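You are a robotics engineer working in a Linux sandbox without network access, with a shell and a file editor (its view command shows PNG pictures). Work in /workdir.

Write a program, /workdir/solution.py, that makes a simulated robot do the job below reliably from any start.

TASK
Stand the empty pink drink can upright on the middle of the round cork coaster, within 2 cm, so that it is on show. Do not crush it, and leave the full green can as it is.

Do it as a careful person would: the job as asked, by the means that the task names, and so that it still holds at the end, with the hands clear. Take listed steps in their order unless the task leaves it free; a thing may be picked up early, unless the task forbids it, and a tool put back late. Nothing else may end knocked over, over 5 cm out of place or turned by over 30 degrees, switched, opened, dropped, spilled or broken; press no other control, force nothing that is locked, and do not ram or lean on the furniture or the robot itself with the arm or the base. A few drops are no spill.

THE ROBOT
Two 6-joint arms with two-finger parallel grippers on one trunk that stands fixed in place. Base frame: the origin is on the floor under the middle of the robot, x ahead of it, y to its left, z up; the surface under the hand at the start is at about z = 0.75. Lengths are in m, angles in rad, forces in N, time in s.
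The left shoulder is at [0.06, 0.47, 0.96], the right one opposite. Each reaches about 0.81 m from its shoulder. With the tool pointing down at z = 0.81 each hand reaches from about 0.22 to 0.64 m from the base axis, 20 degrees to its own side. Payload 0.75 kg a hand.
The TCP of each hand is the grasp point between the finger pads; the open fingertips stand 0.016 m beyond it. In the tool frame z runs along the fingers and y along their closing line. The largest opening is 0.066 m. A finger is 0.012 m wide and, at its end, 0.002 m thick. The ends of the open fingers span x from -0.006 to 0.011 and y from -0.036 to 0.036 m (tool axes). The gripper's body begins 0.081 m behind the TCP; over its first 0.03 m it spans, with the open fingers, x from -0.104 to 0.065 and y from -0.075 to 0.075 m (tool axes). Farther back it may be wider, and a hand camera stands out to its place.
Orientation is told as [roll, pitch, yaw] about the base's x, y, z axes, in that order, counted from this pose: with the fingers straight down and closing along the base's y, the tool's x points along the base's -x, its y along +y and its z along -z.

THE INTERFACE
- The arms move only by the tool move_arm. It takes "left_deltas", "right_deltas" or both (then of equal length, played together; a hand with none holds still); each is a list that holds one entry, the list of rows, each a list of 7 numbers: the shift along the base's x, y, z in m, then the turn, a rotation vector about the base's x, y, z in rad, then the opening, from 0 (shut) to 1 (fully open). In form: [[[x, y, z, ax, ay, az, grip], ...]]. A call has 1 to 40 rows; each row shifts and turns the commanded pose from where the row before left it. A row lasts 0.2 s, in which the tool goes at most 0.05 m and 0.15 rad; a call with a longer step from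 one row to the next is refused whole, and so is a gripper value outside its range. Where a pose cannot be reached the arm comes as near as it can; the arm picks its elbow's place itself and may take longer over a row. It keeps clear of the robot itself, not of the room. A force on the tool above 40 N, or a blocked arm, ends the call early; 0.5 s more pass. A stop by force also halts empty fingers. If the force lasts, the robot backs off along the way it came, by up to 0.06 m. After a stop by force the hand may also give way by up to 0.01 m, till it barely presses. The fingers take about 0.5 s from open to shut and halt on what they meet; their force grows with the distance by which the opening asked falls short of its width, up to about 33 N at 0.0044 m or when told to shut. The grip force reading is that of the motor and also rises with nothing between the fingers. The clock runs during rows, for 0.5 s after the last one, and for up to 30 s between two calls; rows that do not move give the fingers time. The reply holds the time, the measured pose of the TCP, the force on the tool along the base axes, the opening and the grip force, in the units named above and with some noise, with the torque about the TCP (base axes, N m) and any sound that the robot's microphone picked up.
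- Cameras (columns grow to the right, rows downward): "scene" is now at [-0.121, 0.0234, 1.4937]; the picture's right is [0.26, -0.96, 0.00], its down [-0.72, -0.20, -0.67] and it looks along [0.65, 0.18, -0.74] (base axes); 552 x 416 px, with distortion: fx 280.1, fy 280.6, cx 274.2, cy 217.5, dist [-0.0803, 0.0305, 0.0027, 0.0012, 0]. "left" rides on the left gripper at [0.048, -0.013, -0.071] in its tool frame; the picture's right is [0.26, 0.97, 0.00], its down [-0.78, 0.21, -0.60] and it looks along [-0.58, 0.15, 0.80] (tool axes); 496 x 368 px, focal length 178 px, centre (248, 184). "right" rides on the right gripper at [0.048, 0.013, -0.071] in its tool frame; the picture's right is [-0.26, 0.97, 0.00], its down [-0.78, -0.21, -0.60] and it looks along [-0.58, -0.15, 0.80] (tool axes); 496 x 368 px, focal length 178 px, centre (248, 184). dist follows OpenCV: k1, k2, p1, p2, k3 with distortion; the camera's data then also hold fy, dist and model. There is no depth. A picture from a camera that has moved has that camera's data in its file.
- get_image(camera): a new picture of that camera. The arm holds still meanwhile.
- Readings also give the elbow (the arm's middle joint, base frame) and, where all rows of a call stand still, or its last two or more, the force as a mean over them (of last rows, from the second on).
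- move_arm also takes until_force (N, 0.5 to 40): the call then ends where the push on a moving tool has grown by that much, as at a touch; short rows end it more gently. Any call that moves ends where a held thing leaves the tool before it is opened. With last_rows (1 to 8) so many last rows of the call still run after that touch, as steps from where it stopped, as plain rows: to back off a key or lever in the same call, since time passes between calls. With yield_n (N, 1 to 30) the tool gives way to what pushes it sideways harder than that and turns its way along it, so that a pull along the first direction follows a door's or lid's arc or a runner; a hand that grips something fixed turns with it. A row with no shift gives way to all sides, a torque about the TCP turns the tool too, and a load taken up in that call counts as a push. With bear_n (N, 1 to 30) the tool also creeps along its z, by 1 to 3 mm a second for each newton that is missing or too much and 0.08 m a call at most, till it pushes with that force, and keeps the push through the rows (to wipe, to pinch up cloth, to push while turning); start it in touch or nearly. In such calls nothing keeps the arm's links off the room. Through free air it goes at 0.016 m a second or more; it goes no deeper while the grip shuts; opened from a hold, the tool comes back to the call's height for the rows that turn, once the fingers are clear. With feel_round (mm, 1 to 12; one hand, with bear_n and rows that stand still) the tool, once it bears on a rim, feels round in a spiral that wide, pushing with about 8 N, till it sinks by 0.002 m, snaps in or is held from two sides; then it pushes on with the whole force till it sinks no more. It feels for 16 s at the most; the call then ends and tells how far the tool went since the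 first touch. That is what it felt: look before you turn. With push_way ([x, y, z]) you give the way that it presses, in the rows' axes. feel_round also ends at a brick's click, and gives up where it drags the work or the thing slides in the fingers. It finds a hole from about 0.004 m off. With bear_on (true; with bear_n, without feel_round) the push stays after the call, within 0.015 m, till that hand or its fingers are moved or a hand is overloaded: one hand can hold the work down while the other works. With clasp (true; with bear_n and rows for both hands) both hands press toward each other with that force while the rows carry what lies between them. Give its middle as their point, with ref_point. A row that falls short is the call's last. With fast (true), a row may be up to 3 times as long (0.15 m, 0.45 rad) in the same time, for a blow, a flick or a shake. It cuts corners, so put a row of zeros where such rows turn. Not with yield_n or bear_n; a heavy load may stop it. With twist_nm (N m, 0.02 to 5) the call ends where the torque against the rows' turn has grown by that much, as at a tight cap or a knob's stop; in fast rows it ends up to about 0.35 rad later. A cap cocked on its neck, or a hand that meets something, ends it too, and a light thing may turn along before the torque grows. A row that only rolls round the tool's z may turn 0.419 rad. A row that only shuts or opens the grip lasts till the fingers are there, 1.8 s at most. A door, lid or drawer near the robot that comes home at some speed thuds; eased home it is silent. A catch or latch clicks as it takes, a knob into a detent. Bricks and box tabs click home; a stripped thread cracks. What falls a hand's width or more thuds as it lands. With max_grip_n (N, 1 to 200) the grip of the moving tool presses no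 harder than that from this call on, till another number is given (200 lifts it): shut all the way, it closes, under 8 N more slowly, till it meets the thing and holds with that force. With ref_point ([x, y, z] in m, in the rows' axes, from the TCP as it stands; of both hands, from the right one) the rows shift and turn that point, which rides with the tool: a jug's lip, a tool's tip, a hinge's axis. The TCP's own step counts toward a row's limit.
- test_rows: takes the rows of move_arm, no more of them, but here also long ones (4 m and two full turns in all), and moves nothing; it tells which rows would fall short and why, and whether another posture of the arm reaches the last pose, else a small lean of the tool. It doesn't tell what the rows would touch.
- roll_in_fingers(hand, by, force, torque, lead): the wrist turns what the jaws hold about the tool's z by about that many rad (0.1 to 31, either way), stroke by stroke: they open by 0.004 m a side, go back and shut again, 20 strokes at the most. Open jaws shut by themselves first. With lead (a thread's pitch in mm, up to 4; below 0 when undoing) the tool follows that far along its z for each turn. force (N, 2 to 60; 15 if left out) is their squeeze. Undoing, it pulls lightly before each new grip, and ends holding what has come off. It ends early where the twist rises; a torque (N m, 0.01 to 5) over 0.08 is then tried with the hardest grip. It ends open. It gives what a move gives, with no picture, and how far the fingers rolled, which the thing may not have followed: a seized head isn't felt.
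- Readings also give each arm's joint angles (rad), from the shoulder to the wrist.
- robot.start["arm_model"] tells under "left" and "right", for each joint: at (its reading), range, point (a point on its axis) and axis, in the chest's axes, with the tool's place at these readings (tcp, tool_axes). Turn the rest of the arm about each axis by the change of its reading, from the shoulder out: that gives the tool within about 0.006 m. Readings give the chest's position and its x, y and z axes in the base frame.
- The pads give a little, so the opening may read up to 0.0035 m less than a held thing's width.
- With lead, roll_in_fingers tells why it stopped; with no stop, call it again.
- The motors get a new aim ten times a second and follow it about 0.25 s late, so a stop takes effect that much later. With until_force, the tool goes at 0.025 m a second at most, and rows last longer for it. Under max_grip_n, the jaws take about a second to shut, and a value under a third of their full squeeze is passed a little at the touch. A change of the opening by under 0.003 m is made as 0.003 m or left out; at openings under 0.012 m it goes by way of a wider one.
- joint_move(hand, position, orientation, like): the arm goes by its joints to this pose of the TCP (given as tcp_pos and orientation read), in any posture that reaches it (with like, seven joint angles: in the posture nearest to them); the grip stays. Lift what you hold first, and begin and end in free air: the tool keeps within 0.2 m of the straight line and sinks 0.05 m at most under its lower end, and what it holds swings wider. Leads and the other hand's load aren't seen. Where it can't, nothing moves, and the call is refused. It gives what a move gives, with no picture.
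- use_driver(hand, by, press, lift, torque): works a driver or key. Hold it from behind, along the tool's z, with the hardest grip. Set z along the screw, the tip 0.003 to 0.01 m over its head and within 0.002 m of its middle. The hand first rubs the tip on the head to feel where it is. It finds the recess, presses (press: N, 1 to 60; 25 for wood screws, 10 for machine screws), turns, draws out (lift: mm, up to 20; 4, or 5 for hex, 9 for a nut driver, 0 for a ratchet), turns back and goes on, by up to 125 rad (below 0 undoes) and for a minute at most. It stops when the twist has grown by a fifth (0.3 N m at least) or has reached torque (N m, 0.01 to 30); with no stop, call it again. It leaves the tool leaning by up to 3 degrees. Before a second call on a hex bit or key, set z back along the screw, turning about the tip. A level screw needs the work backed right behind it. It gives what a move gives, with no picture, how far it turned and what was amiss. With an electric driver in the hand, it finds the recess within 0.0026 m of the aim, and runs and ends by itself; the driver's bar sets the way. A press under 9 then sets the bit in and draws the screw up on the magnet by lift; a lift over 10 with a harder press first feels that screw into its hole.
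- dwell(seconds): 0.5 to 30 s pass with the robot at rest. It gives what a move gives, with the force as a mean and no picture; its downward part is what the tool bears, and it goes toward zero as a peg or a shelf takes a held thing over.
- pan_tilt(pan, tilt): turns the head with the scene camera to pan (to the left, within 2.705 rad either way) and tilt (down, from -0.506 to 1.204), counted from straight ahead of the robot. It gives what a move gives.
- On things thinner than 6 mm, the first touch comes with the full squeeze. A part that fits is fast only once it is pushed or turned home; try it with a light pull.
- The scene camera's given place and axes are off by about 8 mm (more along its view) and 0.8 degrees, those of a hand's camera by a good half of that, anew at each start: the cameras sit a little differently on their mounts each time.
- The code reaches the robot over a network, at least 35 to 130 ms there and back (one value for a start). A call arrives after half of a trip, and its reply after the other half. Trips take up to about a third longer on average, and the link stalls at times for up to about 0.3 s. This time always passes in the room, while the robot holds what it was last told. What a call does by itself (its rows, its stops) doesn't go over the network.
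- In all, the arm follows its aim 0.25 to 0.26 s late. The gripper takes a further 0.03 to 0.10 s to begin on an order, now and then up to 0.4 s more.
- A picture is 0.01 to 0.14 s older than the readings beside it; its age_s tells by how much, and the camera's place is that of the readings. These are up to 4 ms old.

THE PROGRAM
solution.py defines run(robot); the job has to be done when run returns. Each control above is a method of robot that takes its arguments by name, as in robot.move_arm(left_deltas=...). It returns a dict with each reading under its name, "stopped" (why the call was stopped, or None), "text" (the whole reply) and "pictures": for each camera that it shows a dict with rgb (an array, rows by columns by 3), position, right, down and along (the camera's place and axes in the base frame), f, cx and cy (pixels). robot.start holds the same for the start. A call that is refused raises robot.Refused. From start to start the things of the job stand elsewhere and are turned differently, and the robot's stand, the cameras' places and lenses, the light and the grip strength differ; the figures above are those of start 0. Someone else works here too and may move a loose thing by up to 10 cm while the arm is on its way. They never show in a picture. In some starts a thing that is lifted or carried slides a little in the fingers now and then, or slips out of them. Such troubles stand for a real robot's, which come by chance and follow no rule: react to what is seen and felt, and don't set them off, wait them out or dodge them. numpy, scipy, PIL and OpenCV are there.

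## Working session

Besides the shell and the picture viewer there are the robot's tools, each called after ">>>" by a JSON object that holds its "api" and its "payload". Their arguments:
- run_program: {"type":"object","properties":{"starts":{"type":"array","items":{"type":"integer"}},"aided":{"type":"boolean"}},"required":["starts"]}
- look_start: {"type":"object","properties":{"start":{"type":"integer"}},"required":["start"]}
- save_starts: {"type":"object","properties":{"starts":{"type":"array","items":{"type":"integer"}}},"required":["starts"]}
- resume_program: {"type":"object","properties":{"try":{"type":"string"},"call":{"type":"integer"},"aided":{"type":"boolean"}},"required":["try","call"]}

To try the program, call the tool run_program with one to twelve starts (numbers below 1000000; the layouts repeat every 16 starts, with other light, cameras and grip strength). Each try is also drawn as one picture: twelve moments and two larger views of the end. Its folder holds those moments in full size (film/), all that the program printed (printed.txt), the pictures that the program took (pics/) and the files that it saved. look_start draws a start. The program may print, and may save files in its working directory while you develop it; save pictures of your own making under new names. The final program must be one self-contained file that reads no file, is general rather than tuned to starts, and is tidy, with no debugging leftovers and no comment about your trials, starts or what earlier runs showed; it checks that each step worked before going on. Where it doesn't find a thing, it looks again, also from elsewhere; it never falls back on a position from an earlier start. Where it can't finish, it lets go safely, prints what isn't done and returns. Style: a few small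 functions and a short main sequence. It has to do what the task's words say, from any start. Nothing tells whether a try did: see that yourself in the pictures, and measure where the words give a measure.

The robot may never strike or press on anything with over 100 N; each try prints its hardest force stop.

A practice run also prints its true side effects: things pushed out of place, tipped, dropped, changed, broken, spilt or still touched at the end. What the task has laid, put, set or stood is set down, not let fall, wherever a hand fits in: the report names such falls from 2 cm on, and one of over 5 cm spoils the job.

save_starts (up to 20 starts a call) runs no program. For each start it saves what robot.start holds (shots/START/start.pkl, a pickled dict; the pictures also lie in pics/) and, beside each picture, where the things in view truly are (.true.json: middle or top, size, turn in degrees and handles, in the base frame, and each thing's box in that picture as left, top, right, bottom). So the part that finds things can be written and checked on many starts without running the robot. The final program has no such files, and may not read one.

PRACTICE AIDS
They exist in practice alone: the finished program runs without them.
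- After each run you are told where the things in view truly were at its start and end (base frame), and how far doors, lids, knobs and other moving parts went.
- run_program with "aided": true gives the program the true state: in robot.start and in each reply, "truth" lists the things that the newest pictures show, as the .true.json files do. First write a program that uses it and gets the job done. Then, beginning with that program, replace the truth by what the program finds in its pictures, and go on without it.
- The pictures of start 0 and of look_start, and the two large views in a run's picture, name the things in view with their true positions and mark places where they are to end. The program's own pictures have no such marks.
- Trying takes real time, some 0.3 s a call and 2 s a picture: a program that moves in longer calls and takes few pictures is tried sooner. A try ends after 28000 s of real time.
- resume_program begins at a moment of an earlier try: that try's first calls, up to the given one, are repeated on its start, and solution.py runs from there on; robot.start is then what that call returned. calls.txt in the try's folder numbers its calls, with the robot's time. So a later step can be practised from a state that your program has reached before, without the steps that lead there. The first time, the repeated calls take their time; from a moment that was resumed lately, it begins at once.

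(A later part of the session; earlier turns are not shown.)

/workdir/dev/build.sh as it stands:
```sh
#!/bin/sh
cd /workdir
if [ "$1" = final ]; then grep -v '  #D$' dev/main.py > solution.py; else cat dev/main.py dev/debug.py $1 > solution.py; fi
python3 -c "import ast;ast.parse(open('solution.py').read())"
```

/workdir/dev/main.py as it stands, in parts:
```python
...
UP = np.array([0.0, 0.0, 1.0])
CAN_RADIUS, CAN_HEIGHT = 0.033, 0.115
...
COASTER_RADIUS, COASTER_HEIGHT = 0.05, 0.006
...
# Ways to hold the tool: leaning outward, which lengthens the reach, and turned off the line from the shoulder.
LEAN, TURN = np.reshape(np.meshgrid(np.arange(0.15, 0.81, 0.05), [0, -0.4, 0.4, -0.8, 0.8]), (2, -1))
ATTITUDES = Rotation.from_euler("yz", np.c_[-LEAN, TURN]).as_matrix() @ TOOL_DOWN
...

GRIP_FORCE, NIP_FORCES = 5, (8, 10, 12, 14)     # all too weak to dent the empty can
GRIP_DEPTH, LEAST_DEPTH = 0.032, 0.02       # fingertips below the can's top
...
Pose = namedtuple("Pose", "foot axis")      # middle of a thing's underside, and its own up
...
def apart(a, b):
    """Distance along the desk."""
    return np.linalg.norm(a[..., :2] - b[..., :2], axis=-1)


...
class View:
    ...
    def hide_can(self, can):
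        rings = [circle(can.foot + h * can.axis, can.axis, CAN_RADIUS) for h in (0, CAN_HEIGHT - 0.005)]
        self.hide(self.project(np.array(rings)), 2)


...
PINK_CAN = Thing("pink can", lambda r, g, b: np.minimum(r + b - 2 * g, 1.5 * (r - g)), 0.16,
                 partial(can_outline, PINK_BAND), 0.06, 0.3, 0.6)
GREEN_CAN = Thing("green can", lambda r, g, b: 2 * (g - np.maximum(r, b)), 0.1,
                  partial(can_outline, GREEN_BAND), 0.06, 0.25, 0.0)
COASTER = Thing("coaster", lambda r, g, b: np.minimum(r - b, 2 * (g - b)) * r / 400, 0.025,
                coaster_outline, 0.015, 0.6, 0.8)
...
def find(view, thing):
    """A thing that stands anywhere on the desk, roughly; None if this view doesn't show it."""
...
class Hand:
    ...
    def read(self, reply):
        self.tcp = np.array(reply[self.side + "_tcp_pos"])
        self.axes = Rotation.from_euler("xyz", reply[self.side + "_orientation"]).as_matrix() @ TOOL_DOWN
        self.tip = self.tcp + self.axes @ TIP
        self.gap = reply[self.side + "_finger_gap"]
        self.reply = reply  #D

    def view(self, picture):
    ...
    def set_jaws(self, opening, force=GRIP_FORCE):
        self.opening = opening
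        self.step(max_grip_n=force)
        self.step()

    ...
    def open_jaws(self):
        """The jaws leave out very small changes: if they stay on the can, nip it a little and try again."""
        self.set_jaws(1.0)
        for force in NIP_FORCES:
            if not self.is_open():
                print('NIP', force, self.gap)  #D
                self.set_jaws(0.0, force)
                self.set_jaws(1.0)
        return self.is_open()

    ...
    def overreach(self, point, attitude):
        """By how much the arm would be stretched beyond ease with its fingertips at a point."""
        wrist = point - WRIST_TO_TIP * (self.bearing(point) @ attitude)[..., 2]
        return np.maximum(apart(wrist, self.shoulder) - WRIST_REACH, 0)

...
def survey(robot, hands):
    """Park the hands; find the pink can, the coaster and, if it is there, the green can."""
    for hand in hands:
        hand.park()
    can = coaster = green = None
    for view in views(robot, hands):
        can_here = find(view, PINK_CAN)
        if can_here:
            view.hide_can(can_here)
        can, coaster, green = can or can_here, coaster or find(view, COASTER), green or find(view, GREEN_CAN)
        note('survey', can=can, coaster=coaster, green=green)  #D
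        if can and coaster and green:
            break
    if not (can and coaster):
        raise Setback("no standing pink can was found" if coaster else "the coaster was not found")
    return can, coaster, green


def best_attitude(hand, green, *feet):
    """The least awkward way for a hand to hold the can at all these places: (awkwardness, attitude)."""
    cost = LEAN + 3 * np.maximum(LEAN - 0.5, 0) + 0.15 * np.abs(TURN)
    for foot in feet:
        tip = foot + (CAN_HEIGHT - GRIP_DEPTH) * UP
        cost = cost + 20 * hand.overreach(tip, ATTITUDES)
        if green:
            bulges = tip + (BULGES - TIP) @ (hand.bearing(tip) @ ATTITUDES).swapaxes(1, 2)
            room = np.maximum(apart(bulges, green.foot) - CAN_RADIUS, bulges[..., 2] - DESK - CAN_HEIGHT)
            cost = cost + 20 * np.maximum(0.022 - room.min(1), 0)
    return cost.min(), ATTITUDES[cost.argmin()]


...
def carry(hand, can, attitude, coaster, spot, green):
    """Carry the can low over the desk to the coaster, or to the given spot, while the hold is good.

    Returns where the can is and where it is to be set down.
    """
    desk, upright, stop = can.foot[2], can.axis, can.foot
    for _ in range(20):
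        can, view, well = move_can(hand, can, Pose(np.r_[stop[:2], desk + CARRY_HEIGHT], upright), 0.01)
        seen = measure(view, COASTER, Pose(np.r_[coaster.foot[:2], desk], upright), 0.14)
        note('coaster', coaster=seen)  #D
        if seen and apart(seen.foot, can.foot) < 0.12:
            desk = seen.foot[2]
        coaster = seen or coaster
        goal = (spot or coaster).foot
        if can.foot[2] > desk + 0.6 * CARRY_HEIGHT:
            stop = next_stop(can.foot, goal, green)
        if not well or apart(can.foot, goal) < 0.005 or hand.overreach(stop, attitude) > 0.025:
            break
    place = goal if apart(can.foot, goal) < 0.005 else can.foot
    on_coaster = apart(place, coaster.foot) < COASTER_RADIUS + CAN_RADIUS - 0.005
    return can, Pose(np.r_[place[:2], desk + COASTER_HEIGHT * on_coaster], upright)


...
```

```bash
cd /workdir && cat dev/arm.py; cat dev/plans.py; ls shots | head -30; python3 -c "
import pickle,glob
s=pickle.load(open(sorted(glob.glob('shots/*/start.pkl'))[0],'rb'))
import pprint;pprint.pprint(s['arm_model']['left'])"
```

```text
# ---------------------------------------------------------------- moving

HOME_AXES = np.diag([-1.0, 1.0, -1.0])
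SHOULDER = {"left": np.array([0.06, 0.47]), "right": np.array([0.06, -0.47])}
TIP = np.array([0.002, 0.0, 0.018])         # middle between the fingertips, tool axes


def turn_between(a, b):
    return Rotation.from_matrix(b @ a.T).as_rotvec()


class Hand:
    """One arm: its readings, its moves and its camera."""

    def __init__(self, robot, side):
        self.robot, self.side, self.grip = robot, side, 1.0
        self.read(robot.start)
        given = View(robot.start["pictures"][side])
        self.given_mount = (given.position - self.tcp) @ self.axes, given.axes @ self.axes
        self.finger_pictures = []

    def read(self, reply):
        self.tcp = np.array(reply[self.side + "_tcp_pos"])
        self.axes = Rotation.from_euler("xyz", reply[self.side + "_orientation"]).as_matrix() @ HOME_AXES
        self.gap = reply[self.side + "_finger_gap"]
        self.tip = self.tcp + self.axes @ TIP
        self.reply = reply

    def step(self, shift=np.zeros(3), turn=np.zeros(3), pace=0.03, **options):
        count = int(np.ceil(max(np.linalg.norm(shift) / pace, np.linalg.norm(turn) / 0.12, 1)))
        rows = [[*(shift / count), *(turn / count), self.grip]] * count + [[0, 0, 0, 0, 0, 0, self.grip]]
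        self.read(self.robot.move_arm(**{self.side + "_deltas": [np.array(rows).tolist()]}, **options))

    def go(self, tip, axes=None, pace=0.03, **options):
        axes = self.axes if axes is None else axes
        self.step(tip - axes @ TIP - self.tcp, turn_between(self.axes, axes), pace, **options)

    def look(self):
        picture = self.robot.get_image(camera=self.side)["pictures"][self.side]
        if self.gap > OPEN_GAP - 0.0007:
            own = View(picture, *self.given_mount)
            self.finger_pictures.append(-np.log(own.rgb.mean(2) + 10))
            self.mount = calibrate(own, np.mean(self.finger_pictures, 0))
        view = View(picture, self.tcp + self.axes @ self.mount[0], self.mount[1] @ self.axes.T)
        own = View(picture, *self.mount)
        for side in (1, -1):
            corners = own.project((FINGER + [0, self.gap / 2, 0]) * [1, side, 1])
            corners[[0, 3]] += 3 * (corners[[0, 3]] - corners[[1, 2]])
            polygon = [corners.round().astype(np.int32)]
            cv2.fillPoly(view.visible, polygon, 0)
            cv2.polylines(view.visible, polygon, True, 0, 7)
        return view

    def facing(self, point, lean):
        away = point[:2] - SHOULDER[self.side]
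        return Rotation.from_euler("yz", [-lean, np.arctan2(away[1], away[0])]).as_matrix() @ HOME_AXES
import sys,pickle,json,glob,time
exec(open('dev/main.py').read()+open('dev/debug.py').read())
class H(Hand):
    def __init__(s,n): s.side=n;s.shoulder=SHOULDER[n]
for i in range(16):
    d=f'shots/{i}';th={}
    for c in['scene','left','right']:
        for t in json.load(open(f'{d}/pics/000_{c}.true.json'))['things']:
            if 'centre' in t: th[t['name']]=Pose(np.r_[t['centre'][:2],DESK],UP)
    t0=time.time();print(i,end=' ')
    hs=[H('left'),H('right')]
    h,a,spot=plan(hs,th['empty drink can'],th['coaster'],th.get('drink can'))
    if spot is not None: print('   then',end=' ');plan(hs,spot,th['coaster'],th.get('drink can'))
print(time.time()-t0)
0
1
10
11
12
13
14
15
2
3
4
5
6
7
8
9
{'at': [0.77091, 0.39444, 0.0, 1.38614, 0.0, 1.3734, 0.76882],
 'axis': [[0.0, 0.0, -1.0],
          [0.6968, 0.7173, 0.0],
          [0.0, 0.0, 0.0],
          [0.6968, 0.7173, 0.0],
          [-0.7016, 0.6815, 0.2082],
          [0.6968, 0.7173, 0.0],
          [0.0089, -0.0087, 0.9999]],
 'point': [[0.06, 0.47, -0.048],
           [0.06, 0.47, 0.0],
           [0.06, 0.47, 0.0],
           [0.1821, 0.3514, 0.2541],
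           [0.3225, 0.2151, 0.2124],
           [0.3926, 0.1469, 0.1916],
           [0.3917, 0.1478, 0.0869]],
 'range': [[-3.05433, 3.05433],
           [-1.81514, 1.22173],
           [0.0, 0.0],
           [0.03491, 3.10669],
           [-3.05433, 3.05433],
           [-1.8326, 2.19911],
           [-3.05433, 3.05433]],
 'slides': [False, False, False, False, False, False, False],
 'tcp': [0.3909, 0.1486, -0.0081],
 'tool_axes': [[-1.0, 0.0013, 0.0081],
               [0.0014, 1.0, 0.0087],
               [-0.0081, 0.0087, -0.9999]]}
```

```bash
cd /workdir && cp dev/main.py dev/main_v2.py && python3 - <<'EOF'
s=open('dev/main.py').read()
def rep(a,b):
    global s
    assert s.count(a)==1,a
    s=s.replace(a,b)
rep('''GRIP_FORCE, NIP_FORCES = 5, (8, 10, 12, 14)     # all too weak to dent the empty can''',
    '''GRIP_FORCE, NIP_FORCES = 5, (1, 1, 8, 11, 14)       # all too weak to dent the empty can''')
rep('''        """The jaws leave out very small changes: if they stay on the can, nip it a little and try again."""
        self.set_jaws(1.0)
        for force''','''        """Opening from the can's width is so small a change that the jaws make it only after a light nip."""
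        for force''')
rep('''np.arange(0.15, 0.81, 0.05)''','''np.arange(0.15, 0.91, 0.05)''')
rep('''cost = cost + 20 * hand.overreach(tip, ATTITUDES)''','''cost = cost + 40 * hand.overreach(tip, ATTITUDES)''')
rep('''        can_here = find(view, PINK_CAN)
        if can_here:
            view.hide_can(can_here)
        can, coaster, green = can or can_here, coaster or find(view, COASTER), green or find(view, GREEN_CAN)
''','''        seen = find(view, PINK_CAN)
        if seen:
            view.hide_can(seen)
        coaster, green = coaster or find(view, COASTER), green or find(view, GREEN_CAN)
        if seen and coaster and apart(seen.foot, coaster.foot) < COASTER_RADIUS:
            sight = view.position - seen.foot - CAN_HEIGHT / 2 * UP
            seen = Pose(seen.foot + COASTER_HEIGHT * sight / sight[2], UP)      # it stands higher than the desk
        can = can or seen
''')
rep('''    desk, upright, stop = can.foot[2], can.axis, can.foot''','''    desk, upright, stop = coaster.foot[2], can.axis, can.foot''')
rep('''        if not well or apart(can.foot, goal) < 0.005 or hand.overreach(stop, attitude) > 0.025:
''','''        too_far = hand.overreach(stop, attitude) > max(0.02, hand.overreach(can.foot, attitude) + 0.005)
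        if not well or too_far or apart(can.foot, goal) < 0.005:
''')
open('dev/main.py','w').write(s)
EOF
python3 dev/plans.py; dev/build.sh
```

```text
0 PLAN right cost 0.40 lean/turn [-0.4  0. ] None
1 PLAN left cost 0.15 lean/turn [-0.15  0.  ] None
2 PLAN left cost 0.20 lean/turn [-0.2  0. ] None
3 PLAN right cost 0.49 lean/turn [-0.2  0. ] [415.2 -3.8 750.0]
   then PLAN left cost 0.20 lean/turn [-0.2  0. ] None
4 PLAN left cost 0.15 lean/turn [-0.15  0.  ] None
5 PLAN right cost 0.72 lean/turn [-0.3  0. ] [469.9 -12.3 750.0]
   then PLAN left cost 0.40 lean/turn [-0.4  0. ] None
6 PLAN left cost 0.20 lean/turn [-0.2  0. ] None
7 PLAN right cost 0.21 lean/turn [-0.15  0.4 ] None
8 PLAN left cost 0.15 lean/turn [-0.15  0.  ] None
9 PLAN left cost 0.15 lean/turn [-0.15  0.  ] None
10 PLAN right cost 0.50 lean/turn [-0.5  0. ] None
11 PLAN right cost 0.83 lean/turn [-0.3  0. ] [479.1 -27.1 750.0]
   then PLAN left cost 0.50 lean/turn [-0.5  0. ] None
12 PLAN left cost 0.15 lean/turn [-0.15  0.  ] None
13 PLAN right cost 0.66 lean/turn [-0.25  0.  ] [450.3 -16.3 750.0]
   then PLAN left cost 0.35 lean/turn [-0.35  0.  ] None
14 PLAN left cost 0.15 lean/turn [-0.15  0.  ] None
15 PLAN left cost 0.15 lean/turn [-0.15  0.  ] None
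0.004750251770019531
```

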